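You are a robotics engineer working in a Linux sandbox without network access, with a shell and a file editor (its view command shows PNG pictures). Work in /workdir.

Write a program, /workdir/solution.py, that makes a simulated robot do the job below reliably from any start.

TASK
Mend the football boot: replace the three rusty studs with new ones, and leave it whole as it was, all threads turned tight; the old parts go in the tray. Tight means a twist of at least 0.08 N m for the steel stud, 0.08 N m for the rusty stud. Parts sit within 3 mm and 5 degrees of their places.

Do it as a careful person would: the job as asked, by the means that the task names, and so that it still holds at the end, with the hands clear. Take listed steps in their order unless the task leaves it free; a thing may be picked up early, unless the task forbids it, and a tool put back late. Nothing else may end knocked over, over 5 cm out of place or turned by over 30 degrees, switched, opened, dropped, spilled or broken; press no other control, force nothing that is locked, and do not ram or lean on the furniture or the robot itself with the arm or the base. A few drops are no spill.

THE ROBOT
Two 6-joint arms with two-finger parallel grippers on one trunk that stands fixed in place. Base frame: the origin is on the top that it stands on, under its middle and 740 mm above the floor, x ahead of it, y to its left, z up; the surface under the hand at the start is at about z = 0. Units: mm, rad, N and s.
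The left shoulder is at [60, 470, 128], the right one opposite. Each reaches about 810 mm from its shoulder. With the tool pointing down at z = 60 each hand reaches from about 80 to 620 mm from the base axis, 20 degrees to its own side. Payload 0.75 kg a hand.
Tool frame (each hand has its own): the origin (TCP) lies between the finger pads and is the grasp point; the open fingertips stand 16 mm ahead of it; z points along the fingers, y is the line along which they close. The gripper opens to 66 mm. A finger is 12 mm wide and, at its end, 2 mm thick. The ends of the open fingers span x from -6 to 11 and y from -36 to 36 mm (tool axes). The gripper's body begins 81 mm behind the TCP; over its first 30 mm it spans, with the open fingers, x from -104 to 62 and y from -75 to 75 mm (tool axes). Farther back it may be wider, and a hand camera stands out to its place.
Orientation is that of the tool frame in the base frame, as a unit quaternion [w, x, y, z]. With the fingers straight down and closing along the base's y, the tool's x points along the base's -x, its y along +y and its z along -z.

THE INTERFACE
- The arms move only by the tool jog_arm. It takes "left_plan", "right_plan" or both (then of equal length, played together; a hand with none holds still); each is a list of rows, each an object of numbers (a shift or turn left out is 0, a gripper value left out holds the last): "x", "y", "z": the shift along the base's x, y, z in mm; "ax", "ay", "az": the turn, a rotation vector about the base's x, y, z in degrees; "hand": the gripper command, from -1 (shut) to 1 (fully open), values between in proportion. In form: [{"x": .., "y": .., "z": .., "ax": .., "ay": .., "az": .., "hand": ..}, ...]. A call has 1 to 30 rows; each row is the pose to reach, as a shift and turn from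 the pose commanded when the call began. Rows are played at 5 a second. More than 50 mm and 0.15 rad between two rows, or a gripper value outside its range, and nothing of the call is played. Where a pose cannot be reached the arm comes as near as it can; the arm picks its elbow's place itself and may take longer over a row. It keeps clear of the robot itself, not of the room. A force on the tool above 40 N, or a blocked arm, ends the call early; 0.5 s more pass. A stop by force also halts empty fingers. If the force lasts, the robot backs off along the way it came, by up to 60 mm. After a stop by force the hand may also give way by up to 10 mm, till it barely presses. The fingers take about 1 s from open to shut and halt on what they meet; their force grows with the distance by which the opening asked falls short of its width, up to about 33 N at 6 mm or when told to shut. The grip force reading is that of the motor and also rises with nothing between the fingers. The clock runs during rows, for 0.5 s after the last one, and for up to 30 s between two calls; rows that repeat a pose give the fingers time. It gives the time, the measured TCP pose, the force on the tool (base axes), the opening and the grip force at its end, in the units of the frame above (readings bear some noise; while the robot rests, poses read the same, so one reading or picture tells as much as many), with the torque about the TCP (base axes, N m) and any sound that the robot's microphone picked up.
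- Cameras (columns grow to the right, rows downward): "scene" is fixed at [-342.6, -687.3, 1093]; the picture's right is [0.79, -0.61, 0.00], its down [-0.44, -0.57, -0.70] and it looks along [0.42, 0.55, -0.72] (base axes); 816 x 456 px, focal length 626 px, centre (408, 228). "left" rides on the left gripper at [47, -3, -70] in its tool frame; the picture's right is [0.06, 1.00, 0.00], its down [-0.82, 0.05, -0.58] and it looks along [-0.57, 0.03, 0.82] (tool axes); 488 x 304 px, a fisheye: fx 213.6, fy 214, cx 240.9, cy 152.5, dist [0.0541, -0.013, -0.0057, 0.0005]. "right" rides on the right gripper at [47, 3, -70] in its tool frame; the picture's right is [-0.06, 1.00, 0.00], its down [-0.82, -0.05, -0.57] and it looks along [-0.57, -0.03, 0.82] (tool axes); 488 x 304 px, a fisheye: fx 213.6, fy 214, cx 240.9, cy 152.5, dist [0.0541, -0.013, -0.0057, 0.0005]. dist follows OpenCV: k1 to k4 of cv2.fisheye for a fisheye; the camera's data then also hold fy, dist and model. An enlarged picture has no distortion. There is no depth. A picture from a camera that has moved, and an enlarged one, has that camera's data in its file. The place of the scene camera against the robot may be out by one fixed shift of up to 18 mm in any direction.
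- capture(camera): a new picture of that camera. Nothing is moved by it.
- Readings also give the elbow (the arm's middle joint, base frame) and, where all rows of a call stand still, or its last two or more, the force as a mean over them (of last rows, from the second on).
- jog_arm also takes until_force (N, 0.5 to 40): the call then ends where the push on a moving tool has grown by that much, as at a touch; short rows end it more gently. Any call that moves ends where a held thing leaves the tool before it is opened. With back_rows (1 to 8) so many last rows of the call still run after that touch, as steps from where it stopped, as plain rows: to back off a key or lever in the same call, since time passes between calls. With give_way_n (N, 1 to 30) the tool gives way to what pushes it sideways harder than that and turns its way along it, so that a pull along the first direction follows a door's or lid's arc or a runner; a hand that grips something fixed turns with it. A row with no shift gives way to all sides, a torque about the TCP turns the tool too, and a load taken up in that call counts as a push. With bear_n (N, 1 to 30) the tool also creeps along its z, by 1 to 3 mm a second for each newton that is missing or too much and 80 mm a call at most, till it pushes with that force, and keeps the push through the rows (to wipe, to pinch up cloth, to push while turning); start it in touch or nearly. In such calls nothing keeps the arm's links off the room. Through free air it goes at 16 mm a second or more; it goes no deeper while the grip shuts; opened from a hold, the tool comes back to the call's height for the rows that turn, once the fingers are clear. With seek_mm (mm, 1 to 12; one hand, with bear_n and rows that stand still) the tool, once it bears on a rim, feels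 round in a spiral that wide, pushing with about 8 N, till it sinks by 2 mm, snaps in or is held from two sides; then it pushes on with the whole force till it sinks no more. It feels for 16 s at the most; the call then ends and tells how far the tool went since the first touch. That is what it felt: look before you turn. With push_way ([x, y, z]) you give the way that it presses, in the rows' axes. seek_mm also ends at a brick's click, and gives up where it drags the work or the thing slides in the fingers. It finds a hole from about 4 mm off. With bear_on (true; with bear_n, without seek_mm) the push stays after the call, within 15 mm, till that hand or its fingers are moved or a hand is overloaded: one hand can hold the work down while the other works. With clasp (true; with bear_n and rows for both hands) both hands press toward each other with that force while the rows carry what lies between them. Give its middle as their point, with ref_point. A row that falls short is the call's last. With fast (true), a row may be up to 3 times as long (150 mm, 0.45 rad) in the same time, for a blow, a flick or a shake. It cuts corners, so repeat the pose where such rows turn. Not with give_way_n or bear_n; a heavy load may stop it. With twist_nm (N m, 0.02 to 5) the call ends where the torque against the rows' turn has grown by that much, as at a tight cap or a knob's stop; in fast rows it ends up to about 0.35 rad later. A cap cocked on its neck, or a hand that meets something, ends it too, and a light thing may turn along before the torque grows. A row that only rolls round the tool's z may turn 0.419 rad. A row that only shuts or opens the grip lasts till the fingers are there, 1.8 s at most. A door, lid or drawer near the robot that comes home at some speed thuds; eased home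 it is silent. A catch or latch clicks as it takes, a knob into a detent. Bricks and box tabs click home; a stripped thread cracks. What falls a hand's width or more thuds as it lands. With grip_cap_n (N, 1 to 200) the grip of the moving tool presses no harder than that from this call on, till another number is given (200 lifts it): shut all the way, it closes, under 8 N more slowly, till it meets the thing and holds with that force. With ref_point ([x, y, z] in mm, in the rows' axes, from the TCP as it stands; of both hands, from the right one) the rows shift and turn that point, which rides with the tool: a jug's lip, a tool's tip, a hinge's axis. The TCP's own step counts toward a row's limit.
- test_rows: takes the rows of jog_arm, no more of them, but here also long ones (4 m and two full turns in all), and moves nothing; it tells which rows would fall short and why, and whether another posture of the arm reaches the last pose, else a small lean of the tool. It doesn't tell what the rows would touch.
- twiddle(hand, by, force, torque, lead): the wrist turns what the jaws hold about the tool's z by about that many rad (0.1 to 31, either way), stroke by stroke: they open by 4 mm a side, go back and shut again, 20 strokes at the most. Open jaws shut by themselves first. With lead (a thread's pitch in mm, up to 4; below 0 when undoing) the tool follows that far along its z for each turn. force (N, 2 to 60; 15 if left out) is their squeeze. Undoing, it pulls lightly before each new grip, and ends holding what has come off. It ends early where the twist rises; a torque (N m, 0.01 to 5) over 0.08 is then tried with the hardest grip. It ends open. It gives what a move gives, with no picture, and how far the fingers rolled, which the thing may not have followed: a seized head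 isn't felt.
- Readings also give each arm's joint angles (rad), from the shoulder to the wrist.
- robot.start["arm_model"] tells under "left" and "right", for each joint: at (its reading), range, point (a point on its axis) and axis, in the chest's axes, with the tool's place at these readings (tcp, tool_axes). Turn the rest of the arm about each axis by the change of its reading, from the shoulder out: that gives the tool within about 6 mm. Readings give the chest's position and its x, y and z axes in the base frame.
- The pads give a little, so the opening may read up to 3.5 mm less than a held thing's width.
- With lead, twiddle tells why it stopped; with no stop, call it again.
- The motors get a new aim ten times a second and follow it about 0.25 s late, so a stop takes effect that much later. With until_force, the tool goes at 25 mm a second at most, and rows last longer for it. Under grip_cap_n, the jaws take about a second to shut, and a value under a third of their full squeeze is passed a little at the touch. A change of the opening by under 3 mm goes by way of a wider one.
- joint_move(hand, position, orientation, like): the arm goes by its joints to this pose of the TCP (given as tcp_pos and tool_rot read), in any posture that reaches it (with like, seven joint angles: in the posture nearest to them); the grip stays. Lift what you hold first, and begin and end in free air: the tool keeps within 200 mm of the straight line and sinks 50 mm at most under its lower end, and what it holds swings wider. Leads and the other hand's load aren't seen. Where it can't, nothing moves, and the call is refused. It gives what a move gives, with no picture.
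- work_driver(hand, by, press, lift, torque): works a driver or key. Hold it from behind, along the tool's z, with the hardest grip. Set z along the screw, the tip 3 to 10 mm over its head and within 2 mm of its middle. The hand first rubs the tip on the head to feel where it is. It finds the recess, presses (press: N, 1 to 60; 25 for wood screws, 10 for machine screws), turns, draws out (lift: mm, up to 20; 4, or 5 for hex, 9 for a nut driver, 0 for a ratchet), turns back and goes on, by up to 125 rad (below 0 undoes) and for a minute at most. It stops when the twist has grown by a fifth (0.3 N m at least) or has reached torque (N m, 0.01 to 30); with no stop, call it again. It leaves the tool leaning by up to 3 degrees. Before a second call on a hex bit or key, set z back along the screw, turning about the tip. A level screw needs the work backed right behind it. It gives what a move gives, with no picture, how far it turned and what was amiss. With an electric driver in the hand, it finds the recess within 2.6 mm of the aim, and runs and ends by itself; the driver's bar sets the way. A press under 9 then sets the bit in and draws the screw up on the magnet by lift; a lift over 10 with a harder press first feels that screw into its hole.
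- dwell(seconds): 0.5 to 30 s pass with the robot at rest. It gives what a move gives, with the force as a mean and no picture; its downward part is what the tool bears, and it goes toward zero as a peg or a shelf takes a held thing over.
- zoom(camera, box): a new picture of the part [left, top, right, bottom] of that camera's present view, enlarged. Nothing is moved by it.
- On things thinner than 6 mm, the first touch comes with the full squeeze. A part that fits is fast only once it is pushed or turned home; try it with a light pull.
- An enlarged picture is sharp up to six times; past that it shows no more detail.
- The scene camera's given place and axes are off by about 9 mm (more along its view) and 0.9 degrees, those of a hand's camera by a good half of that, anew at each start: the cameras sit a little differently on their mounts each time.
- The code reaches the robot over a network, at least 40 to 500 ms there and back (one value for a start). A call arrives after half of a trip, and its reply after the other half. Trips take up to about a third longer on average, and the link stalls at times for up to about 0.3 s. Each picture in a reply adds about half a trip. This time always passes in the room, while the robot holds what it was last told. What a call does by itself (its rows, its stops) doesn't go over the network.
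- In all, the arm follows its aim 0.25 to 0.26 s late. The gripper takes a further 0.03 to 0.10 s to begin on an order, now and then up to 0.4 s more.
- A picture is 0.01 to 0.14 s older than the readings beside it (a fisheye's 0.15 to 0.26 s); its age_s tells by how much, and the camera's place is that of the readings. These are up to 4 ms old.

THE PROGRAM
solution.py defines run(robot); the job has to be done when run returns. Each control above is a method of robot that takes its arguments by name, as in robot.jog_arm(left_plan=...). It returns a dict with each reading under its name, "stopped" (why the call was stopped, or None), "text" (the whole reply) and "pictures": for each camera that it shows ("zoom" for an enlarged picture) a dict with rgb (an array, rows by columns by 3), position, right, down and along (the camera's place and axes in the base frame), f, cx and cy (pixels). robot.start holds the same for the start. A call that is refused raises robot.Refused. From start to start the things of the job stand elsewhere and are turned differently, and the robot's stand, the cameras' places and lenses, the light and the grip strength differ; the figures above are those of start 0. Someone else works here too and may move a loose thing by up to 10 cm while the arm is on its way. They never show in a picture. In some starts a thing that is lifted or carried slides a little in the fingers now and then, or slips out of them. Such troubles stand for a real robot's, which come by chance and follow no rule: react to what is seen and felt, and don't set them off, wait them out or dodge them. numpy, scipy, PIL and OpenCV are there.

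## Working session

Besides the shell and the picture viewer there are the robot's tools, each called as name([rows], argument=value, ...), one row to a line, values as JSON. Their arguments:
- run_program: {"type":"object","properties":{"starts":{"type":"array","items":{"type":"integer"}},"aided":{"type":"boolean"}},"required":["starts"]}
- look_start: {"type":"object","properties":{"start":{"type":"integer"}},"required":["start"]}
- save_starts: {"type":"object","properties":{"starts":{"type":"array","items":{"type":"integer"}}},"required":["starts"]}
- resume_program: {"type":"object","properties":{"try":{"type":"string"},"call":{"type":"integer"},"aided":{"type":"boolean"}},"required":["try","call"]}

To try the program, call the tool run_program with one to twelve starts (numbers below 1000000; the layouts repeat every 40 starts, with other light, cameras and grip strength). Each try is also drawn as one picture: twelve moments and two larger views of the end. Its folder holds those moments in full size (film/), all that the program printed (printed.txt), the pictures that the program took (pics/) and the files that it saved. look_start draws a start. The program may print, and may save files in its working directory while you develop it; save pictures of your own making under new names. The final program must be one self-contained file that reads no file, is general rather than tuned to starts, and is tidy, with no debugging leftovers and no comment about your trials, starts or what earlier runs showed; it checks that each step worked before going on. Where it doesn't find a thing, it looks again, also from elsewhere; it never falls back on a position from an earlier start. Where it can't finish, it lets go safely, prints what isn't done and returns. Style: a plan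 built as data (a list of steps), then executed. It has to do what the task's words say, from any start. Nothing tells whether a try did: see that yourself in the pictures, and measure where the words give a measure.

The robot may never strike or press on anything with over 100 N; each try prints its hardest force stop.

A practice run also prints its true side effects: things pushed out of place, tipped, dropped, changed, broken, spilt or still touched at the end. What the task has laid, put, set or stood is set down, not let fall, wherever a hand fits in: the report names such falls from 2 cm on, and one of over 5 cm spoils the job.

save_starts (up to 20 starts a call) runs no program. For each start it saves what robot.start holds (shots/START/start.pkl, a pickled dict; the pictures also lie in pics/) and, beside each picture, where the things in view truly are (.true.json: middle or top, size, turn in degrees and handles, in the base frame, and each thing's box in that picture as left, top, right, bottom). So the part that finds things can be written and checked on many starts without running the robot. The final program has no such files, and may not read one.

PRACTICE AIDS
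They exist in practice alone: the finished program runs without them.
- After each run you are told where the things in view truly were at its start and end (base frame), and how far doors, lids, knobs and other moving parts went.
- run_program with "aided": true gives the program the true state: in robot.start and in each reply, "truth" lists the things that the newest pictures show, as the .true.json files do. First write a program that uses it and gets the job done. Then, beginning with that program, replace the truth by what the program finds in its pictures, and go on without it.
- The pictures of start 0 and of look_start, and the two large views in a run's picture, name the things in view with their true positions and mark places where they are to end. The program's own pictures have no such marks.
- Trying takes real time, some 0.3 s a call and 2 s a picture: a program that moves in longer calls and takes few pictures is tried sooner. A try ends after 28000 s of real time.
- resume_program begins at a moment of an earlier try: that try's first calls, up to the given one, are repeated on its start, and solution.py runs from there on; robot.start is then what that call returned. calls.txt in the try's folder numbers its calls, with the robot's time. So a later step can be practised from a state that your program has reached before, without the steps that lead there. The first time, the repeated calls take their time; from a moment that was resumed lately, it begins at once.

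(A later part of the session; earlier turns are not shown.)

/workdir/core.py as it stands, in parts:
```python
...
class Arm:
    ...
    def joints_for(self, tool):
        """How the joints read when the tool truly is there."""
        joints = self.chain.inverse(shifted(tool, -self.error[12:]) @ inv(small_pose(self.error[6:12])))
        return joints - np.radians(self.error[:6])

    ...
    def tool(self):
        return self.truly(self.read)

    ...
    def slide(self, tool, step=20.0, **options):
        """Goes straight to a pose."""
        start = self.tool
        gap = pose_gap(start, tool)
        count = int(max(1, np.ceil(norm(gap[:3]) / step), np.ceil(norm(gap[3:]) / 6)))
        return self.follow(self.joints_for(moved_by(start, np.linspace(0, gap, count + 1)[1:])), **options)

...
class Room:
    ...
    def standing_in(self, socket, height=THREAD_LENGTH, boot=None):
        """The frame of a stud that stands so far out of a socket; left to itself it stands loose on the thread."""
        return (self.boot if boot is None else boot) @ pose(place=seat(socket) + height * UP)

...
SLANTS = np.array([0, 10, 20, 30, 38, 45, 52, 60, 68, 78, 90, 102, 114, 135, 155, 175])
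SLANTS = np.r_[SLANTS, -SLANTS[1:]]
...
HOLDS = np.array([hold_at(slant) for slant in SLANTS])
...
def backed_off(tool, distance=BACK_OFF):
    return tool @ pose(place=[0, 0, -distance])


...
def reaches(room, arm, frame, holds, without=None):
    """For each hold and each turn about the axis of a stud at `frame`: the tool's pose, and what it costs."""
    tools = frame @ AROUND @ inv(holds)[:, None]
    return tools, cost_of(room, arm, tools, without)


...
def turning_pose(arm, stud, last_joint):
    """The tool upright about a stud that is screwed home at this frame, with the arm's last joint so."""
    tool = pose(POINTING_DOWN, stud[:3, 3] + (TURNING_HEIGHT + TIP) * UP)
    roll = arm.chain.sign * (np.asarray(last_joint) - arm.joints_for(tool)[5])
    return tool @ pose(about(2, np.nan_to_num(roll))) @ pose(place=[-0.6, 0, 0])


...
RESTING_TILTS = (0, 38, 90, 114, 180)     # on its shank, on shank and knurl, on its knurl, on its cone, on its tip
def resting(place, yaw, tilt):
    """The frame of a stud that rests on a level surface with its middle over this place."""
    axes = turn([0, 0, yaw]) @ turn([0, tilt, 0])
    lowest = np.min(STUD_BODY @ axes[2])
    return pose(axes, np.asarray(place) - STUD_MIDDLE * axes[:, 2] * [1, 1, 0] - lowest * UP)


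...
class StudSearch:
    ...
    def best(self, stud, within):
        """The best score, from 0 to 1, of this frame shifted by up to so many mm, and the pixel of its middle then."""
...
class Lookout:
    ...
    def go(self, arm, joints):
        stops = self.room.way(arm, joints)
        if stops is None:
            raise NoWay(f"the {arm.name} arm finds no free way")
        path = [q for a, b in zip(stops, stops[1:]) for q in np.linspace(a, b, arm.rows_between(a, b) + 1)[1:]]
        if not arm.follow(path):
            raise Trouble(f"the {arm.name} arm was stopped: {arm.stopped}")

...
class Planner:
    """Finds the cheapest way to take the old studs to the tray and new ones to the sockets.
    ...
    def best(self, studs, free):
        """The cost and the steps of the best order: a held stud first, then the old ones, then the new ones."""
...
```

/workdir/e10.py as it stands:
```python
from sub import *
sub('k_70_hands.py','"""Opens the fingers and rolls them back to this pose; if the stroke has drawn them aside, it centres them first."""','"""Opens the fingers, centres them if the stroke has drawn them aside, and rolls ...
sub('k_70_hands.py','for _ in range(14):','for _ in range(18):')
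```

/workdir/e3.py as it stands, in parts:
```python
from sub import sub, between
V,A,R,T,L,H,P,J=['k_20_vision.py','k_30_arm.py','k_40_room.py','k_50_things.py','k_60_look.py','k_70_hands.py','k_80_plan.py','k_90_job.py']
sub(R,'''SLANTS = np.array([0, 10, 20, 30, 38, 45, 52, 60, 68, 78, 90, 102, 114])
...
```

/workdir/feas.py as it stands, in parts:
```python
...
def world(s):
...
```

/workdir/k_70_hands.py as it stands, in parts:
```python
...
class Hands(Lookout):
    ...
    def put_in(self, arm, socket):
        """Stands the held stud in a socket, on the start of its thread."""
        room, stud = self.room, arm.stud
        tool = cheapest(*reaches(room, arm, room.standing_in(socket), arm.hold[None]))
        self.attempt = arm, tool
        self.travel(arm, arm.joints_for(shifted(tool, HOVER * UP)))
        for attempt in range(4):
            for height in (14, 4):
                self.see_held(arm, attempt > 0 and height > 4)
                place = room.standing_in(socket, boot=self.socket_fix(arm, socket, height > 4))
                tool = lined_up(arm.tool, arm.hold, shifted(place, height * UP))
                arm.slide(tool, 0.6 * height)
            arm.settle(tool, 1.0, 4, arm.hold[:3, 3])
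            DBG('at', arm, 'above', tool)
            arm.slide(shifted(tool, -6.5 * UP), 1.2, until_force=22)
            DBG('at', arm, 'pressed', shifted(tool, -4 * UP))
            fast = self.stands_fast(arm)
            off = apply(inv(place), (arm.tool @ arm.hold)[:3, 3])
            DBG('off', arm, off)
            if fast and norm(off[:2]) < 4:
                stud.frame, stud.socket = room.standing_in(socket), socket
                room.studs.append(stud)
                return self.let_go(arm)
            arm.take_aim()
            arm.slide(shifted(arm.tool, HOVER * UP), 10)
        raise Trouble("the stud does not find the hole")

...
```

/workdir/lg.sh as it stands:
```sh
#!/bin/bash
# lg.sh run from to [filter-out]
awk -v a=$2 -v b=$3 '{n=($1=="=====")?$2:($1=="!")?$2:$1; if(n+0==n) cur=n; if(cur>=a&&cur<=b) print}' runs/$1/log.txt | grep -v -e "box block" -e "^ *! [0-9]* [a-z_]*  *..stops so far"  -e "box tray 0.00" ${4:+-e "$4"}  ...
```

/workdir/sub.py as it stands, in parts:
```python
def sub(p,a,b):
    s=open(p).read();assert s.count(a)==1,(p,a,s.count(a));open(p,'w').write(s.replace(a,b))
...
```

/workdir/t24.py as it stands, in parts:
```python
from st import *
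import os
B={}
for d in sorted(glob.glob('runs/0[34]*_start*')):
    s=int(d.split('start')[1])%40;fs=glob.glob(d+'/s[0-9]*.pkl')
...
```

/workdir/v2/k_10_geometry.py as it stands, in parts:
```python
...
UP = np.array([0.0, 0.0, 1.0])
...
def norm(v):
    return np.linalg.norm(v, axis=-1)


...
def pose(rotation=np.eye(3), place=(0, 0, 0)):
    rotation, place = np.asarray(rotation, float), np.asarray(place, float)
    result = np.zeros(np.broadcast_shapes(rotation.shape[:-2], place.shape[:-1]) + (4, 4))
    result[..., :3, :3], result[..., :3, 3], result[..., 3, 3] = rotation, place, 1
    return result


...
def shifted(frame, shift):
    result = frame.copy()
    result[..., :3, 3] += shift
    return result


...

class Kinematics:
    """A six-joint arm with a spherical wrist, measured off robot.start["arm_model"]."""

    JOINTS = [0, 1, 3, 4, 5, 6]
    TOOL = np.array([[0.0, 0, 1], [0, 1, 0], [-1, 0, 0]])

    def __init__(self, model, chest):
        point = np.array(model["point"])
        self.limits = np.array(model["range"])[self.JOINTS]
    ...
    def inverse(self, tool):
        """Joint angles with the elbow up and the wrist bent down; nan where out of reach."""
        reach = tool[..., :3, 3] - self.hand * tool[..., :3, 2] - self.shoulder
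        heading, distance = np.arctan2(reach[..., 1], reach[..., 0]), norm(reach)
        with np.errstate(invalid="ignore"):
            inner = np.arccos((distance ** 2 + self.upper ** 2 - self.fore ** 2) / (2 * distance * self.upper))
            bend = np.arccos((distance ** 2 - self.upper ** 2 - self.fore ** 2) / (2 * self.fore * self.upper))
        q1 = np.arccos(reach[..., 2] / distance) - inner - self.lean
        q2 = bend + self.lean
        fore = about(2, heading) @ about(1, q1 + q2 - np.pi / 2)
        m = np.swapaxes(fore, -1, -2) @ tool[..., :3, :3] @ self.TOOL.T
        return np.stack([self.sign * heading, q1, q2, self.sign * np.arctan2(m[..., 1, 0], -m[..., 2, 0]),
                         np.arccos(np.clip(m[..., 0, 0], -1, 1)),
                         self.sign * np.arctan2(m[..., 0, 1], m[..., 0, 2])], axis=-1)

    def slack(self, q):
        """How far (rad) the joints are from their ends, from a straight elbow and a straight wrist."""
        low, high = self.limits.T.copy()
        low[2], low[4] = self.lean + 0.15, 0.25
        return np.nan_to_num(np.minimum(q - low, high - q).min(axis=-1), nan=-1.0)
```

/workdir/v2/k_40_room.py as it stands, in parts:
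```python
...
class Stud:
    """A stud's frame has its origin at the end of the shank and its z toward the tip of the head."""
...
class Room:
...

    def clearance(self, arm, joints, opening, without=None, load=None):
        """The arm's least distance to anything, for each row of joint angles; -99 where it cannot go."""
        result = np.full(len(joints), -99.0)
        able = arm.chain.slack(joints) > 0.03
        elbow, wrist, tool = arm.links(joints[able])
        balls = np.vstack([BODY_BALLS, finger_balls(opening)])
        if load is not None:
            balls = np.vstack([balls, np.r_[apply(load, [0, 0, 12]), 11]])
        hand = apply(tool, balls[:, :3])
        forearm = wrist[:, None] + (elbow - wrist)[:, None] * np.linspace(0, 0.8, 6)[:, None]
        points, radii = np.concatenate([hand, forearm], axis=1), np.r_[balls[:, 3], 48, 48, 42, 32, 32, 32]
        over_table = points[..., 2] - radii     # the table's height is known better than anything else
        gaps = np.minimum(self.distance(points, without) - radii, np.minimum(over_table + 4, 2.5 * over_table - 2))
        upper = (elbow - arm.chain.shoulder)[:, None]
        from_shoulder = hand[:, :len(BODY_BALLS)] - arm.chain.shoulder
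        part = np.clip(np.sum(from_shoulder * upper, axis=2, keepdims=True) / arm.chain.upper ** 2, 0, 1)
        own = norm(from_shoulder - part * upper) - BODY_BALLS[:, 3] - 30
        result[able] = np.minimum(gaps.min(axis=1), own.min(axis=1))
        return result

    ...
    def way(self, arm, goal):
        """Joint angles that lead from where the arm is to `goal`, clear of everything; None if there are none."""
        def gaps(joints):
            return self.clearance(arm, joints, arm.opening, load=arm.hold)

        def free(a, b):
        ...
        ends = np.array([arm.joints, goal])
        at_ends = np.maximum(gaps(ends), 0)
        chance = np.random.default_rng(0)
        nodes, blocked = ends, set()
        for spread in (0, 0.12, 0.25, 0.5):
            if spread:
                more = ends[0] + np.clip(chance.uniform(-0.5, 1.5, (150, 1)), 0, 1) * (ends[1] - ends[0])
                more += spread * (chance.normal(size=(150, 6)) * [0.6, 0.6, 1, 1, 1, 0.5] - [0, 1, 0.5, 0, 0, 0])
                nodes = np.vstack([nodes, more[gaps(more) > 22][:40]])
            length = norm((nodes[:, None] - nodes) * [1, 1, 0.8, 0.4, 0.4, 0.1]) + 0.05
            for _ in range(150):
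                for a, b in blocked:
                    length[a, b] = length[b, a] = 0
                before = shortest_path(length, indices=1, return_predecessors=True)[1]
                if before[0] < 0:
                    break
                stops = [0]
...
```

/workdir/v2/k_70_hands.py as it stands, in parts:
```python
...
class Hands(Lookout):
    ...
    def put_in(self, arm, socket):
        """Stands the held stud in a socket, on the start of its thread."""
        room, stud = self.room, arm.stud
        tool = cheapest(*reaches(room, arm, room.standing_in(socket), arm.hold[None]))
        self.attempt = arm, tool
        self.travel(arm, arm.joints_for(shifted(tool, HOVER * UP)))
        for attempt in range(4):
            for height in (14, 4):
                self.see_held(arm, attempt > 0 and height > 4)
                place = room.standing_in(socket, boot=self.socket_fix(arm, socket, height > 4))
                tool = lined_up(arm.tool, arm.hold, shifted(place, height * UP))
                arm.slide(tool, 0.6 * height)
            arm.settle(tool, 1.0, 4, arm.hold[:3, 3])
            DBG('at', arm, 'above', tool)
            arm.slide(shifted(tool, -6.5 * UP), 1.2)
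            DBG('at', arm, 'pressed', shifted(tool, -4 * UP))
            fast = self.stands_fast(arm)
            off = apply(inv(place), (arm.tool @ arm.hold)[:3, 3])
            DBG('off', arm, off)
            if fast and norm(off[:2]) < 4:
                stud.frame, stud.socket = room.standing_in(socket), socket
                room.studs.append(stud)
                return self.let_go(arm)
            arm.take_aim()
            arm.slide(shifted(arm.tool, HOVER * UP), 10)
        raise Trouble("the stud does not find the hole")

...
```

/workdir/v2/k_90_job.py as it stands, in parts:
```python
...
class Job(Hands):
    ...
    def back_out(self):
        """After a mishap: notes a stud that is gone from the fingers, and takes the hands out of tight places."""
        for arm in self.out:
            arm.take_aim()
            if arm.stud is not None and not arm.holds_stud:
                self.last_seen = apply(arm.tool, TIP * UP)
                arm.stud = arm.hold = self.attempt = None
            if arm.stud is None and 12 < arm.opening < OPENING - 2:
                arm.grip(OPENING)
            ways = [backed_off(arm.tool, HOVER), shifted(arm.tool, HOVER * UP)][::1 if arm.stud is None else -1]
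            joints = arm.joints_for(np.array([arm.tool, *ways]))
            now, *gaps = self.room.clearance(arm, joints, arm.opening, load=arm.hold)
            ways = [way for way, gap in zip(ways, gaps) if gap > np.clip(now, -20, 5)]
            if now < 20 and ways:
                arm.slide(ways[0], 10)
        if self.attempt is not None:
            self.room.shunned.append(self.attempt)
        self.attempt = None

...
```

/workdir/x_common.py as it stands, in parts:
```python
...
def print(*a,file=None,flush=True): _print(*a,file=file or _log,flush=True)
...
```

```bash
cd /workdir && W=190 ./lg.sh 047_start347 200 275 | head -90; cat feas.py | head -40; ls runs/047_start347/*.pkl
```

```text
210 t433 l aside [-0. 0.2 4.6]
217 t447 l at pulled [0.3 0.3 8.7] w 17.3 F [-3.9 5.4 -1.7] Mz 0.04 [('r', [311, 10, 178], -5, 1)]
220 t450 l held #36 0.85 [308.9 5.9 198.3] tilt 0.2 band [ 0.1 0.2 13.5] slant 0.5 side -0.3 [('r', [311, 10, 199], -5, 1)]
===== 220 t450 r step lay_in_tray l
223 t454 l wide #37
223 t454 l box tray 0.88 [400.5 202.6 1. ]
224 t454 l held #38 0.84 [378.4 229.9 229.5] tilt 10.5 band [ 0.2 0.2 13.3] slant 0.5 side -0.3 [('r', [380, 234, 232], 17, 12)]
227 t463 l wide #39
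227 t463 l traycheck 108 0 65 0
230 t468 l at laid [-0.3 -0.9 -2.1] w 17.3 F [-0.4 0. -1.2] Mz 0.00 [('r', [403, 207, 17], -103, 1)]
232 t470 l at released [0. 0. 0.] w 32.4 F [ 1.9 -1.3 -0.4] Mz 0.02 [('r', [403, 207, 17], -103, 0)]
237 t477 l wide #40
237 t477 l box tray 0.84 [399.6 201.1 0.1]
238 t477 l stud #41 0.85 [400.2 201.7 15.7] tilt 0.0 [('r', [403, 207, 17], -103, 0)]
===== 238 t477 r step pick l [ 260. -129. 169.] -30
243 t489 l fix #42 0.80 [-0.1 0.4 -1.6 -0.1 -0. 0. ]
246 t492 l fix #43 0.80 [ 0.3 0.3 -0.5 -0.1 -0.2 -0.1]
250 t498 l at eased in [-0.1 0.2 -0.5] w 31.6 F [ 0.2 -0.6 -0.3] Mz -0.00 [('r', [263, -125, 169], -139, 0)]
252 t501 l at pulled [-0.5 -0.2 9.3] w 17.0 F [-1.7 7.1 -1.9] Mz 0.01 [('r', [263, -125, 178], -139, 0)]
255 t504 l held #44 0.85 [ 258.3 -129.1 199.1] tilt 0.4 band [ 1.2 0.2 12.2] slant -29.6 side 0.1 [('r', [262, -124, 199], -135, 0)]
===== 255 t504 r step lay_in_tray l
256 t504 l held #45 0.83 [ 258.4 -129.1 198.6] tilt 0.4 band [ 1. 0.2 12.6] slant -29.6 side 0.1 [('r', [262, -124, 199], -135, 0)]
256 t504 r TROUBLE the left arm finds no free way
257 t515 r plan lay_in_tray l; unscrew r 1; put_in r 2; pick l [ 313. -185. 164.] -30; lay_in_tray l; pick r [ 218. -393. 13.] 0; put_in r 1; screw_in r 1; pick r [ 389. -240. 13.] -10; put_
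===== 257 t515 r step lay_in_tray l
258 t515 l held #46 0.80 [ 258.8 -129.3 197.5] tilt 0.5 band [ 1. 0.2 12.6] slant -29.6 side 0.1 [('r', [262, -123, 205], -135, 1)]
258 t515 r TROUBLE the left arm finds no free way
259 t530 r plan lay_in_tray l; unscrew r 1; put_in r 2; pick l [ 313. -185. 164.] -30; lay_in_tray l; pick r [ 218. -393. 13.] 0; put_in r 1; screw_in r 1; pick r [ 389. -240. 13.] -10; put_
===== 259 t530 r step lay_in_tray l
260 t530 l held #47 0.83 [ 258.7 -129. 201. ] tilt 0.5 band [ 0.9 0.2 12.7] slant -29.6 side 0.1 [('r', [262, -124, 201], -135, 0)]
260 t530 r TROUBLE the left arm finds no free way
261 t546 r plan lay_in_tray l; unscrew r 1; put_in r 2; pick l [ 313. -185. 164.] -30; lay_in_tray l; pick r [ 218. -393. 13.] 0; put_in r 1; screw_in r 1; pick r [ 389. -240. 13.] -10; put_
===== 261 t546 r step lay_in_tray l
262 t546 l held #48 0.83 [ 258.6 -128.3 203.7] tilt 0.6 band [ 1. 0.2 12.6] slant -29.6 side 0.1 [('r', [261, -123, 204], -135, 0)]
262 t546 r TROUBLE the left arm finds no free way
263 t561 r plan lay_in_tray l; unscrew r 1; put_in r 2; pick l [ 313. -185. 164.] -30; lay_in_tray l; pick r [ 218. -393. 13.] 0; put_in r 1; screw_in r 1; pick r [ 389. -240. 13.] -10; put_
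===== 263 t561 r step lay_in_tray l
264 t561 l held #49 0.80 [ 258.5 -128.5 203.8] tilt 0.7 band [ 1. 0.2 12.6] slant -29.6 side 0.1 [('r', [261, -123, 204], -135, 0)]
264 t561 r TROUBLE the left arm finds no free way
265 t576 r plan lay_in_tray l; unscrew r 1; put_in r 2; pick l [ 313. -185. 164.] -30; lay_in_tray l; pick r [ 218. -393. 13.] 0; put_in r 1; screw_in r 1; pick r [ 389. -240. 13.] -10; put_
===== 265 t576 r step lay_in_tray l
266 t576 l held #50 0.84 [ 258. -128.5 204.4] tilt 0.6 band [ 1. 0.2 12.6] slant -29.6 side 0.1 [('r', [261, -123, 205], -135, 0)]
266 t576 r TROUBLE the left arm finds no free way
267 t590 r plan lay_in_tray l; unscrew r 1; put_in r 2; pick l [ 313. -185. 164.] -30; lay_in_tray l; pick r [ 218. -393. 13.] 0; put_in r 1; screw_in r 1; pick r [ 389. -240. 13.] -10; put_
===== 267 t590 r step lay_in_tray l
268 t590 l held #51 0.82 [ 257.9 -128.6 205.1] tilt 0.7 band [ 1. 0.2 12.5] slant -29.5 side 0.1 [('r', [261, -123, 205], -135, 0)]
268 t590 r TROUBLE the left arm finds no free way
269 t605 r plan lay_in_tray l; unscrew r 1; put_in r 2; pick l [ 313. -185. 164.] -30; lay_in_tray l; pick r [ 218. -393. 13.] 0; put_in r 1; screw_in r 1; pick r [ 389. -240. 13.] -10; put_
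===== 269 t605 r step lay_in_tray l
270 t605 l held #52 0.83 [ 258.1 -128.5 205.5] tilt 0.7 band [ 1. 0.2 12.6] slant -29.5 side 0.1 [('r', [261, -123, 206], -135, 0)]
270 t605 r TROUBLE the left arm finds no free way
271 t620 r plan lay_in_tray l; unscrew r 1; put_in r 2; pick l [ 313. -185. 164.] -30; lay_in_tray l; pick r [ 218. -393. 13.] 0; put_in r 1; screw_in r 1; pick r [ 389. -240. 13.] -10; put_
===== 271 t620 r step lay_in_tray l
271 t620 r TROUBLE NaN is not a number from 0 to 488
Traceback (most recent call last):
 File "solution.py", line 2177, in work
 self.execute(steps)
 ~~~~~~~~~~~~^^^^^^^
 File "solution.py", line 2162, in execute
 getattr(self, verb)(*arguments)
 ~~~~~~~~~~~~~~~~~~~^^^^^^^^^^^^
 File "solution.py", line 1845, in lay_in_tray
 tool = self.come_to_lay(arm, apply(room.tray, TRAY_PLACES))
 File "solution.py", line 1824, in come_to_lay
 self.see_held(arm)
 ~~~~~~~~~~~~~^^^^^
 File "solution.py", line 1676, in see_held
 shot = arm.look_at(apply(arm.tool, around(apply(arm.hold, STUD_MIDDLE * UP), 22)), 0, hide_load=False)
 File "solution.py", line 563, in look_at
 return self.picture(np.r_[middle - half, middle + half], hide_load)
 ~~~~~~~~~~~~^^^^^^^^^^^^^^^^^^^^^^^^^^^^^^^^^^^^^^^^^^^^^^^^
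 File "solution.py", line 546, in picture
 reply = self.robot.zoom(camera=self.name, box=[float(b) for b in box])
 File "solution.py", line 2219, in g
 r=f(**kw);s.n+=1;s.truth=r.get('truth',s.truth);s.time=r.get('time',s.time)
Refused: NaN is not a number from 0 to 488

272 t629 r plan lay_in_tray l; unscrew r 1; put_in r 2; pick l [ 313. -185. 164.] -30; lay_in_tray l; pick r [ 218. -393. 13.] 0; put_in r 1; screw_in r 1; pick r [ 389. -240. 13.] -10; put_
===== 272 t629 r step lay_in_tray l
272 t629 r TROUBLE NaN is not a number from 0 to 488
Traceback (most recent call last):
 File "solution.py", line 2177, in work
 self.execute(steps)
 ~~~~~~~~~~~~^^^^^^^
 File "solution.py", line 2162, in execute
import json,pickle,time,sys
from core import *
np.set_printoptions(precision=1,suppress=True,linewidth=220)
def truth(s):
    T={}
    for c in ('scene','left','right'):
        for t in json.load(open(f'shots/{s}/pics/000_{c}.true.json'))['things']: T[(t['name'],tuple(t.get('centre',t.get('top'))))]=t
    return list(T.values())
class R: pass
def world(s):
    r=R();r.start=pickle.load(open(f'shots/{s}/start.pkl','rb'));arms=[Arm(r,n) for n in('left','right')]
    room=Room([a.chain.shoulder for a in arms]);room.surveyed=True;T=truth(s)
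    h=max((t['centre'] for t in T if 'rusty' in t['name']),key=lambda c:c[1]);room.boot=pose(place=[h[0]-21,h[1]-95,0])
    for t in T:
        if t['name']=='tray': room.tray=pose(turn([0,0,t['yaw']]),t['centre'][:2]+[0])
        if t['name']=='leaflet': room.leaflet=pose(turn([0,0,t['yaw']+90]),t['centre'][:2]+[0])@pose(place=[-96,0,0])
    for k in range(6): room.studs.append(Stud(room.boot@pose(place=seat(k)),k in(1,2,5),k))
    loose=[t for t in T if 'stud' in t['name'] and t['centre'][2]<50]
    return arms,room,loose
def show(c): 
    m=c.min(1);return ' '.join('%d:%.1f'%(SLANTS[i],m[i]) for i in np.argsort(SLANTS) if np.isfinite(m[i]))
if __name__=='__main__':
  for s in map(int,sys.argv[1:]):
    arms,room,loose=world(s);print('==',s,room.boot[:2,3])
    for k in(1,2,5):
        for a in arms:
            t=time.time();_,c=reaches(room,a,room.boot@pose(place=seat(k)+[0,0,5]),HOLDS,room.studs[k]);print(' socket',k,a.name,show(c))
    for t in loose:
        for yaw in ([0] if t['tilt']==0 else range(0,360,45)):
            F=pose(turn([0,0,yaw])@turn([0,t['tilt'],0]),t['centre'])@pose(place=[0,0,-13])
            for a in arms:
                t0=time.time();c=show(reaches(room,a,F,HOLDS)[1])
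                if c or a.name=='right': print(' stud',t['centre'],t['tilt'],yaw,a.name,c)
  print(time.time()-t0)
runs/047_start347/s135.pkl
runs/047_start347/s152.pkl
runs/047_start347/s167.pkl
runs/047_start347/s220.pkl
runs/047_start347/s238.pkl
runs/047_start347/s255.pkl
runs/047_start347/s257.pkl
runs/047_start347/s259.pkl
runs/047_start347/s261.pkl
runs/047_start347/s263.pkl
runs/047_start347/s265.pkl
runs/047_start347/s267.pkl
runs/047_start347/s269.pkl
runs/047_start347/s271.pkl
runs/047_start347/s272.pkl
runs/047_start347/s273.pkl
runs/047_start347/s274.pkl
runs/047_start347/s276.pkl
runs/047_start347/s278.pkl
runs/047_start347/s280.pkl
runs/047_start347/s282.pkl
runs/047_start347/s283.pkl
runs/047_start347/s284.pkl
runs/047_start347/s286.pkl
runs/047_start347/s287.pkl
runs/047_start347/s288.pkl
runs/047_start347/s290.pkl
runs/047_start347/s292.pkl
runs/047_start347/s294.pkl
runs/047_start347/s295.pkl
runs/047_start347/s296.pkl
runs/047_start347/s297.pkl
runs/047_start347/s298.pkl
runs/047_start347/s300.pkl
runs/047_start347/s302.pkl
runs/047_start347/s303.pkl
runs/047_start347/s305.pkl
runs/047_start347/s306.pkl
runs/047_start347/s308.pkl
runs/047_start347/s309.pkl
runs/047_start347/s311.pkl
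runs/047_start347/s312.pkl
runs/047_start347/s314.pkl
runs/047_start347/s72.pkl
runs/047_start347/s94.pkl
runs/047_start347/shots.pkl
runs/047_start347/slid.pkl
```

```bash
cd /workdir && mkdir -p v3 && cp k_*.py v3/ && cat > e20.py <<'EOF'
from sub import *
sub('k_10_geometry.py','''        """Joint angles with the elbow up and the wrist bent down; nan where out of reach."""
        reach = tool[..., :3, 3] - self.hand * tool[..., :3, 2] - self.shoulder
        heading, distance = np.arctan2(reach[..., 1], reach[..., 0]), norm(reach)
''','''        """Joint angles with the elbow up and the wrist bent down; nan where clearly out of reach."""
        reach = tool[..., :3, 3] - self.hand * tool[..., :3, 2] - self.shoulder
        heading, distance, longest = np.arctan2(reach[..., 1], reach[..., 0]), norm(reach), self.upper + self.fore - 0.1
        distance = np.where(distance < longest + 3, np.minimum(distance, longest), np.nan)
''')
sub('k_10_geometry.py','self.lean + 0.15, 0.25','self.lean + BEND, 0.25')
sub('k_10_geometry.py','class Kinematics:','import os\nBEND=float(os.environ.get("BEND",0.3))\nclass Kinematics:')
sub('k_40_room.py','''opening, without=None, load=None):
        """The arm's least distance to anything, for each row of joint angles; -99 where it cannot go."""
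        result = np.full(len(joints), -99.0)
        able = arm.chain.slack(joints) > 0.03
''','''opening, without=None, load=None, least_slack=0.03):
        """The arm's least distance to anything, for each row of joint angles; -99 where it should not go."""
        result = np.full(len(joints), -99.0)
        able = arm.chain.slack(joints) > least_slack
''')
sub('k_40_room.py','''        def gaps(joints):
            return self.clearance(arm, joints, arm.opening, load=arm.hold)
''','''        def gaps(joints, least_slack=-0.5):
            return self.clearance(arm, joints, arm.opening, None, arm.hold, least_slack)
''')
sub('k_40_room.py','more[gaps(more) > 22]','more[gaps(more, 0.03) > 22]')
sub('k_90_job.py','self.room.clearance(arm, joints, arm.opening, load=arm.hold)','self.room.clearance(arm, joints, arm.opening, load=arm.hold, least_slack=-0.5)')
sub('k_70_hands.py','arm.slide(shifted(tool, -6.5 * UP), 1.2, until_force=22)','arm.slide(shifted(tool, -6.5 * UP), 1.2)')
EOF
python3 e20.py && python3 build.py && cat > pl2.py <<'EOF'
from feas import *
def name(st): return ' '.join((a.name[0] if isinstance(a,Arm) else 's' if isinstance(a,Stud) else 'T%s'%a[:3,2].round(1) if np.ndim(a)==2 else str(a)) for a in st).replace('lay_in_tray','TRAY').replace('unscrew','U').replace('screw_in','S').replace('put_in','in')
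for s in range(40):
    rng=np.random.default_rng(int(sys.argv[1])*100+s)
    arms,room,loose=world(s);arms=arms[::-1];room.block=room.boot@pose(place=[20,-275,0])
    for t in loose: room.studs.append(Stud(resting(t['centre'][:2]+[0],rng.uniform(0,360),min(RESTING_TILTS,key=lambda a:abs(a-t['tilt']))),False))
    t=time.time();p=Planner(room,arms);c,steps=p.best(p.studs,p.free)
    print(s,len(loose),room.tray is not None,room.boot[:2,3],'%.0f'%c,'; '.join(name(x) for x in steps),flush=True)
EOF
(BEND=0.15 python3 pl2.py 0 > b15.txt &  BEND=0.4 python3 pl2.py 0 > b40.txt; wait); paste -d'\n' b15.txt b40.txt | cut -c1-250 | awk 'NR%2==1{a=$0} NR%2==0{ if (a!=$0) {print a; print $0; print ""}}'
```

```text
1 3 True [240. -35.] 4061 U r 2; in r 2; pick l s 10; TRAY l; U r 1; in r 2; pick l s 10; TRAY l; U l 5; TRAY l; pick r s 0; in r 2; S r 2
1 3 True [240. -35.] 4062 U r 2; in r 2; pick l s -20; TRAY l; U r 1; in r 2; pick l s -20; TRAY l; U l 5; TRAY l; pick r s 0; in r 2; S r 2

2 3 True [240.  15.] 74 U l 2; TRAY l; U r 1; in r 2; pick l s 0; TRAY l; U l 5; TRAY l; pick r s 0; in r 2; S l 2; pick r s -10; in r 1; S r 1; pick l s 0; in l 5; S l 5
2 3 True [240.  15.] 84 U r 2; in r 2; pick l s -10; TRAY l; U r 1; in r 2; pick l s -10; TRAY l; U l 5; TRAY l; pick r s -10; in r 1; S r 1; pick r s 0; in r 2; S r 2; pick l s 0; in l 5; S l 5

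4 3 True [190.  15.] 74 U l 2; TRAY l; U r 1; in r 2; pick l s 0; TRAY l; U l 5; TRAY l; pick r s 0; in r 1; S r 1; pick r s 0; in r 2; S l 2; pick l s -10; in l 5; S l 5
4 3 True [190.  15.] 75 U l 2; TRAY l; U r 1; in r 2; pick l s 0; TRAY l; U l 5; TRAY l; pick r s 0; in r 1; S r 1; pick r s 0; in r 2; S l 2; pick r s -20; in r 5; S l 5

6 3 True [240. -35.] 85 U r 2; in r 2; pick l s 10; TRAY l; U r 1; in r 2; pick l s 10; TRAY l; U l 5; TRAY l; pick r s -10; in r 1; S r 1; pick l s -20; in l 5; S l 5; pick r s 0; in r 2; S r 2
6 3 True [240. -35.] 85 U l 5; TRAY l; U r 2; in r 2; pick l s -20; TRAY l; U r 1; in r 2; pick l s -20; TRAY l; pick r s -10; in r 1; S r 1; pick l s -20; in l 5; S l 5; pick r s 0; in r 2; S r 2

7 3 True [290. -85.] 85 U l 5; TRAY l; U r 2; in r 2; pick l s -30; TRAY l; U r 1; in r 2; pick l s -30; TRAY l; pick r s 0; in r 1; S r 1; pick r s 0; in r 2; S r 2; pick r s -10; in r 5; S l 5
7 3 True [290. -85.] 2063 U r 2; in r 2; pick l s -30; TRAY l; U r 1; in r 2; pick l s -30; TRAY l; pick r s 0; in r 1; S r 1; pick r s 0; in r 2; S r 2

9 3 True [240. -35.] 85 U r 2; in r 2; pick l s 10; TRAY l; U r 1; in r 2; pick l s 10; TRAY l; U l 5; TRAY l; pick r s 0; in r 1; S r 1; pick r s 0; in r 2; S r 2; pick r s -38; in r 5; S l 5
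9 3 True [240. -35.] 86 U r 2; in r 2; pick l s -20; TRAY l; U r 1; in r 2; pick l s -20; TRAY l; U l 5; TRAY l; pick r s 0; in r 2; S r 2; pick r s 0; in r 1; S r 1; pick r s -38; in r 5; S l 5

11 3 True [290.  65.] 78 U r 1; in r 1; pick l s -10; TRAY l; U l 2; TRAY l; U l 5; TRAY l; pick r s 0; in r 1; S r 1; pick r s -68; in r 5; S l 5; pick r s -10; in r 2; S l 2
11 3 True [290.  65.] 81 U r 1; in r 1; pick l s -20; TRAY l; U l 2; TRAY l; U l 5; TRAY l; pick r s 0; in r 1; S r 1; pick r s 45; in r 5; S l 5; pick r s -10; in r 2; S l 2

13 3 True [240. -35.] 2074 U r 2; in r 2; pick l s 10; TRAY l; U r 1; in r 2; pick l s 10; TRAY l; U l 5; TRAY l; pick r s 0; in r 1; S r 1; pick r s -20; in r 2; S r 2
13 3 True [240. -35.] 2074 U r 2; in r 2; pick l s -20; TRAY l; U r 1; in r 2; pick l s -20; TRAY l; U l 5; TRAY l; pick r s 0; in r 1; S r 1; pick r s -20; in r 2; S r 2

16 3 True [240.  65.] 76 U l 5; TRAY l; U l 2; TRAY l; U r 1; in r 2; pick l s 0; TRAY l; pick r s -38; in r 5; S l 5; pick r s 0; in r 1; S r 1; pick r s 0; in r 2; S r 2
16 3 True [240.  65.] 76 U l 2; TRAY l; U l 5; TRAY l; U r 1; in r 1; pick l s -10; TRAY l; pick r s 0; in r 1; S r 1; pick r s -38; in r 5; S l 5; pick r s -10; in r 2; S l 2

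18 3 True [290. -85.] 86 U r 2; in r 2; pick l s -30; TRAY l; U r 1; in r 2; pick l s -30; TRAY l; U l 5; TRAY l; pick r s 10; in r 5; S l 5; pick l s -30; in l 2; S r 2; pick r s 0; in r 1; S r 1
18 3 True [290. -85.] 2063 U r 2; in r 2; pick l s -30; TRAY l; U r 1; in r 2; pick l s -30; TRAY l; pick r s 10; in r 1; S r 1; pick r s 0; in r 2; S r 2

19 3 True [190.  65.] 2054 U l 1; TRAY l; U l 2; TRAY l; U l 5; TRAY l; pick r s 0; in r 1; S l 1; pick r s 0; in r 2; S r 2
19 3 True [190.  65.] 2063 U l 2; TRAY l; U r 1; in r 2; pick l s 0; TRAY l; U l 5; TRAY l; pick r s 0; in r 1; S r 1; pick r s 0; in r 2; S r 2

21 3 True [240. -35.] 77 U r 1; TRAY r; U r 2; TRAY r; U l 5; TRAY l; pick r s 0; in r 1; S r 1; pick r s -20; in r 2; S r 2; pick r s 38; in r 5; S l 5
21 3 True [240. -35.] 78 U r 1; TRAY r; U r 2; TRAY r; U l 5; TRAY l; pick r s 0; in r 1; S r 1; pick r s -20; in r 2; S r 2; pick r s 38; in r 5; S l 5

22 3 True [240.  65.] 2065 U l 2; TRAY l; U r 1; in r 2; pick l s 0; TRAY l; U l 5; TRAY l; pick r s 0; in r 1; S r 1; pick r s -38; in r 2; S r 2
22 3 True [240.  65.] 2065 U r 1; in r 1; pick l s -10; TRAY l; U l 2; TRAY l; U l 5; TRAY l; pick l s 0; in l 5; S l 5; pick r s -38; in r 1; S r 1

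24 3 True [240. -35.] 84 U r 2; in r 2; pick l s 10; TRAY l; U r 1; in r 2; pick l s 10; TRAY l; U l 5; TRAY l; pick r s 0; in r 1; S r 1; pick r s 0; in r 2; S r 2; pick r s -20; in r 5; S l 5
24 3 True [240. -35.] 85 U l 5; TRAY l; U r 2; in r 2; pick l s -20; TRAY l; U r 1; in r 2; pick l s -20; TRAY l; pick r s 0; in r 1; S r 1; pick r s 0; in r 2; S r 2; pick r s -20; in r 5; S l 5

25 3 True [190. 115.] 67 U l 1; TRAY l; U l 2; TRAY l; U l 5; TRAY l; pick r s 0; in r 1; S r 1; pick r s -10; in r 2; S l 2; pick l s -38; in l 5; S l 5
25 3 True [190. 115.] 67 U l 1; TRAY l; U l 2; TRAY l; U l 5; TRAY l; pick r s -10; in r 2; S l 2; pick r s 0; in r 1; S r 1; pick l s -38; in l 5; S l 5

26 3 True [290. 115.] 2054 U l 1; TRAY l; U l 2; TRAY l; U l 5; TRAY l; pick l s 0; in l 5; S l 5; pick r s -10; in r 1; S l 1
26 3 True [290. 115.] 2044 U l 2; TRAY l; U l 5; TRAY l; pick l s 0; in l 5; S l 5; pick r s -20; in r 2; S l 2

27 3 True [290. -85.] 2073 U r 2; in r 2; pick l s -30; TRAY l; U r 1; in r 2; pick l s -30; TRAY l; U l 5; TRAY l; pick r s 0; in r 2; S r 2; pick r s 0; in r 1; S r 1
27 3 True [290. -85.] 2063 U r 2; in r 2; pick l s -30; TRAY l; U r 1; in r 2; pick l s -30; TRAY l; pick r s 0; in r 1; S r 1; pick r s 0; in r 2; S r 2

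31 3 True [240.  65.] 88 U l 2; TRAY l; U l 5; TRAY l; U r 1; in r 2; pick l s 0; TRAY l; pick r s 0; in r 1; S r 1; pick r s -45; in r 2; S r 2; pick l s -10; in l 5; S l 5
31 3 True [240.  65.] 88 U l 2; TRAY l; U l 5; TRAY l; U r 1; in r 1; pick l s -10; TRAY l; pick r s 0; in r 1; S r 1; pick r s -45; in r 2; S l 2; pick l s -10; in l 5; S l 5

32 3 True [290.  65.] 110 U r 1; TRAY r; U l 5; TRAY l; U l 2; TRAY l; pick r s -20; in r 2; S l 2; pick r s 90; in r 1; S r 1; pick l s -20; in l 5; S l 5
32 3 True [290.  65.] 110 U r 1; TRAY r; U l 5; TRAY l; U l 2; TRAY l; pick r s -20; in r 2; S l 2; pick r s 90; in r 1; S r 1; pick l s -30; in l 5; S l 5

33 3 True [290. -35.] 74 U r 1; TRAY r; U l 5; TRAY l; U r 2; TRAY r; pick r s -10; in r 1; S r 1; pick r s -20; in r 5; S l 5; pick r s 0; in r 2; S r 2
33 3 True [290. -35.] 78 U r 1; TRAY r; U r 2; TRAY r; U l 5; TRAY l; pick r s -10; in r 1; S r 1; pick l s -20; in l 5; S l 5; pick r s 0; in r 2; S r 2

34 3 True [290.  65.] 70 U r 1; TRAY r; U l 2; TRAY l; U l 5; TRAY l; pick l s -38; in l 5; S l 5; pick r s -10; in r 2; S l 2; pick r s 0; in r 1; S r 1
34 3 True [290.  65.] 76 U r 1; in r 1; pick l s -20; TRAY l; U l 2; TRAY l; U l 5; TRAY l; pick r s -10; in r 2; S l 2; pick l s -38; in l 5; S l 5; pick r s 0; in r 1; S r 1

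35 3 True [240.  15.] 68 U r 1; TRAY r; U l 2; TRAY l; U l 5; TRAY l; pick r s -30; in r 5; S l 5; pick r s 0; in r 2; S l 2; pick r s -10; in r 1; S r 1
35 3 True [240.  15.] 68 U l 5; TRAY l; U r 1; TRAY r; U r 2; TRAY r; pick r s -30; in r 5; S l 5; pick r s 0; in r 2; S r 2; pick r s -10; in r 1; S r 1

37 3 True [240.  65.] 77 U l 5; TRAY l; U l 2; TRAY l; U r 1; in r 2; pick l s 0; TRAY l; pick r s -30; in r 2; S r 2; pick r s -38; in r 5; S l 5; pick r s 0; in r 1; S r 1
37 3 True [240.  65.] 77 U r 1; in r 1; pick l s -10; TRAY l; U l 2; TRAY l; U l 5; TRAY l; pick r s -38; in r 2; S l 2; pick l s -30; in l 5; S l 5; pick r s 0; in r 1; S r 1

38 3 True [290.  15.] 85 U r 2; in r 2; pick l s -10; TRAY l; U r 1; in r 2; pick l s -10; TRAY l; U l 5; TRAY l; pick r s -30; in r 5; S l 5; pick r s 0; in r 1; S r 1; pick r s 0; in r 2; S r 2
38 3 True [290.  15.] 85 U r 2; in r 2; pick l s -10; TRAY l; U r 1; in r 2; pick l s -10; TRAY l; U l 5; TRAY l; pick l s -30; in l 5; S l 5; pick r s 0; in r 1; S r 1; pick r s 0; in r 2; S r 2

39 3 True [290. -35.] 69 U r 1; TRAY r; U r 2; TRAY r; U l 5; TRAY l; pick l s -10; in l 5; S l 5; pick r s 0; in r 1; S r 1; pick r s 0; in r 2; S r 2
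39 3 True [290. -35.] 71 U r 1; TRAY r; U r 2; TRAY r; U l 5; TRAY l; pick r s 30; in r 5; S l 5; pick r s 0; in r 1; S r 1; pick r s 0; in r 2; S r 2
```

```bash
cd /workdir && cat > t40.py <<'EOF'
from feas import *
np.set_printoptions(precision=2)
for s in (7,1,33,38):
  arms,room,loose=world(s);l,r=arms;print(room.boot[:2,3])
  bend=lambda a,T:a.joints_for(T)[...,2]-a.chain.lean
  for k in (1,2,5):
   for a in arms:
    T=turning_pose(a,room.standing_in(k,0),0);print(k,a.name,'turn',bend(a,np.array([T,shifted(T,30*UP),shifted(T,40*UP)])), a.chain.slack(a.joints_for(np.array([T,shifted(T,40*UP)]))))
  for k in (1,2):
    room2=copy.copy(room);room2.studs=[Stud(room.standing_in(j),False,j) for j in range(6)]
    tools,c=reaches(room2,l,room.standing_in(k),HOLDS,room2.studs[k])
    for i in np.argsort(SLANTS):
        if np.isfinite(c[i]).any():
            T=tools[i,c[i].argmin()];print('   ',k,SLANTS[i],'%.1f'%c[i].min(),bend(l,np.array([T,shifted(T,30*UP),backed_off(T)])))
EOF
BEND=0.15 python3 t40.py
```

```text
[290. -85.]
1 left turn [nan nan nan] [-1. -1.]
1 right turn [1.41 1.32 1.29] [0.77 0.64]
2 left turn [nan nan nan] [-1. -1.]
2 right turn [1.36 1.27 1.23] [0.76 0.63]
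5 left turn [0.58 0.39 0.3 ] [0.43 0.15]
5 right turn [0.35  nan  nan] [ 0.2 -1. ]
    1 -45 2.8 [0.44 0.25 0.62]
    1 45 6.5 [0.49 0.33 0.67]
    1 52 8.2 [0.63 0.52 0.81]
    1 60 20.0 [0.83 0.75 1.  ]
    2 -78 4.5 [1.21 1.17 1.31]
    2 -68 2.8 [0.67 0.59 0.69]
    2 -60 2.7 [0.58 0.47 0.59]
    2 -52 2.6 [0.45 0.28 0.43]
    2 -45 2.5 [0.62 0.49 0.63]
    2 -38 2.4 [0.44 0.22 0.42]
    2 -30 2.2 [0.67 0.54 0.69]
    2 30 3.2 [0.53 0.35 0.54]
    2 38 4.3 [0.87 0.77 0.93]
    2 45 5.5 [1.08 1.   1.17]
    2 52 6.9 [1.08 1.01 1.16]
    2 60 8.8 [0.55 0.44 0.56]
    2 68 11.1 [0.65 0.57 0.68]
    2 78 14.6 [1.2  1.16 1.3 ]
[240. -35.]
1 left turn [nan nan nan] [-1. -1.]
1 right turn [1.37 1.28 1.24] [0.76 0.63]
2 left turn [nan nan nan] [-1. -1.]
2 right turn [1.25 1.15 1.12] [0.73 0.6 ]
5 left turn [1.07 0.97 0.94] [0.67 0.54]
5 right turn [nan nan nan] [-1. -1.]
    1 -52 12.8 [0.93 0.86 1.  ]
    1 -45 2.5 [0.94 0.85 1.01]
    1 -38 2.3 [0.77 0.66 0.82]
    1 -30 2.2 [0.51 0.32 0.53]
    1 30 3.2 [0.56 0.39 0.59]
    1 38 4.3 [0.73 0.62 0.78]
    1 45 5.4 [0.99 0.91 1.07]
    1 52 8.1 [1.13 1.06 1.23]
    1 60 20.1 [1.26 1.2  1.38]
    2 -78 15.7 [1.61 1.58 1.71]
    2 -68 2.9 [1.54 1.5  1.63]
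    2 -60 2.8 [1.34 1.29 1.39]
    2 -52 2.6 [0.93 0.85 0.89]
    2 -45 2.5 [0.86 0.77 0.81]
    2 -38 2.3 [0.78 0.67 0.71]
    2 -30 2.2 [1.12 1.04 1.13]
    2 -20 2.0 [0.84 0.72 0.79]
    2 -10 1.8 [0.52 0.3  0.33]
    2 10 1.8 [0.51 0.29 0.32]
    2 20 2.3 [0.85 0.73 0.8 ]
    2 30 3.2 [0.45 0.22 0.2 ]
    2 38 4.3 [1.21 1.13 1.23]
    2 45 5.4 [0.62 0.5  0.5 ]
    2 52 6.9 [0.68 0.58 0.58]
    2 60 8.9 [1.33 1.27 1.37]
    2 68 11.1 [1.53 1.49 1.61]
    2 78 16.6 [1.6  1.57 1.7 ]
[290. -35.]
1 left turn [nan nan nan] [-1. -1.]
1 right turn [1.23 1.14 1.11] [0.72 0.59]
2 left turn [nan nan nan] [-1. -1.]
2 right turn [1.14 1.05 1.01] [0.7  0.56]
5 left turn [0.93 0.81 0.77] [0.62 0.48]
5 right turn [nan nan nan] [-1. -1.]
    1 -52 12.8 [0.71 0.62 0.79]
    1 -45 2.5 [0.75 0.64 0.82]
    1 -38 2.3 [0.54 0.38 0.6 ]
    1 -30 2.3 [0.44 0.19 0.49]
    1 38 4.2 [0.49 0.3  0.55]
    1 45 5.3 [0.83 0.73 0.92]
    1 52 8.0 [0.98 0.91 1.09]
    1 60 19.8 [1.12 1.06 1.25]
    2 -78 4.5 [1.47 1.44 1.56]
    2 -68 2.8 [0.81 0.75 0.77]
    2 -60 2.7 [0.75 0.68 0.71]
    2 -52 2.6 [0.92 0.84 0.91]
    2 -45 2.5 [0.61 0.48 0.52]
    2 -38 2.3 [0.52 0.34 0.38]
    2 -30 2.2 [0.6  0.45 0.51]
    2 -20 2.0 [0.74 0.61 0.69]
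    2 20 2.2 [0.71 0.57 0.65]
    2 30 3.1 [1.02 0.92 1.03]
    2 38 4.2 [0.49 0.31 0.35]
    2 45 5.3 [0.59 0.46 0.49]
    2 52 6.7 [0.9  0.82 0.89]
    2 60 8.6 [0.74 0.66 0.69]
    2 68 10.8 [0.8  0.74 0.76]
    2 78 14.3 [1.46 1.43 1.55]
[290.  15.]
1 left turn [nan nan nan] [-1. -1.]
1 right turn [1.01 0.91 0.87] [0.65 0.51]
2 left turn [0.45 0.17 0.04] [ 0.3  -0.11]
2 right turn [0.87 0.75 0.7 ] [0.6  0.45]
5 left turn [1.17 1.08 1.04] [0.7  0.57]
5 right turn [nan nan nan] [-1. -1.]
    1 -68 9.5 [0.74 0.67 0.74]
    1 -60 8.9 [0.67 0.58 0.65]
    1 -52 4.0 [0.57 0.45 0.53]
    1 -45 2.5 [1.05 0.97 1.09]
    1 -38 2.3 [0.6  0.46 0.56]
    1 -30 2.2 [0.81 0.7  0.82]
    1 -20 2.0 [0.46 0.21 0.38]
    1 20 2.3 [0.47 0.23 0.4 ]
    1 30 3.1 [0.83 0.72 0.85]
    1 38 4.2 [0.57 0.42 0.53]
    1 45 5.4 [1.11 1.04 1.18]
    1 52 7.8 [0.55 0.42 0.51]
    1 60 15.3 [0.65 0.56 0.63]
    2 -78 4.1 [0.68 0.63 0.51]
    2 -68 2.8 [1.15 1.11 1.13]
    2 -60 2.7 [1.11 1.05 1.07]
    2 -52 2.6 [1.23 1.16 1.21]
    2 -45 2.5 [1.16 1.09 1.13]
    2 -38 2.3 [0.78 0.67 0.65]
    2 -30 2.2 [0.99 0.89 0.93]
    2 -20 2.0 [0.76 0.63 0.62]
    2 -10 1.8 [0.63 0.46 0.42]
    2 10 1.8 [0.61 0.45 0.41]
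    2 20 2.2 [1.03 0.93 0.98]
    2 30 3.1 [0.85 0.75 0.76]
    2 38 4.2 [1.38 1.3  1.4 ]
    2 45 5.4 [0.99 0.91 0.93]
    2 52 6.8 [1.52 1.45 1.56]
    2 60 8.7 [1.1  1.04 1.06]
    2 68 10.9 [1.15 1.1  1.12]
    2 78 14.3 [0.68 0.62 0.51]
```

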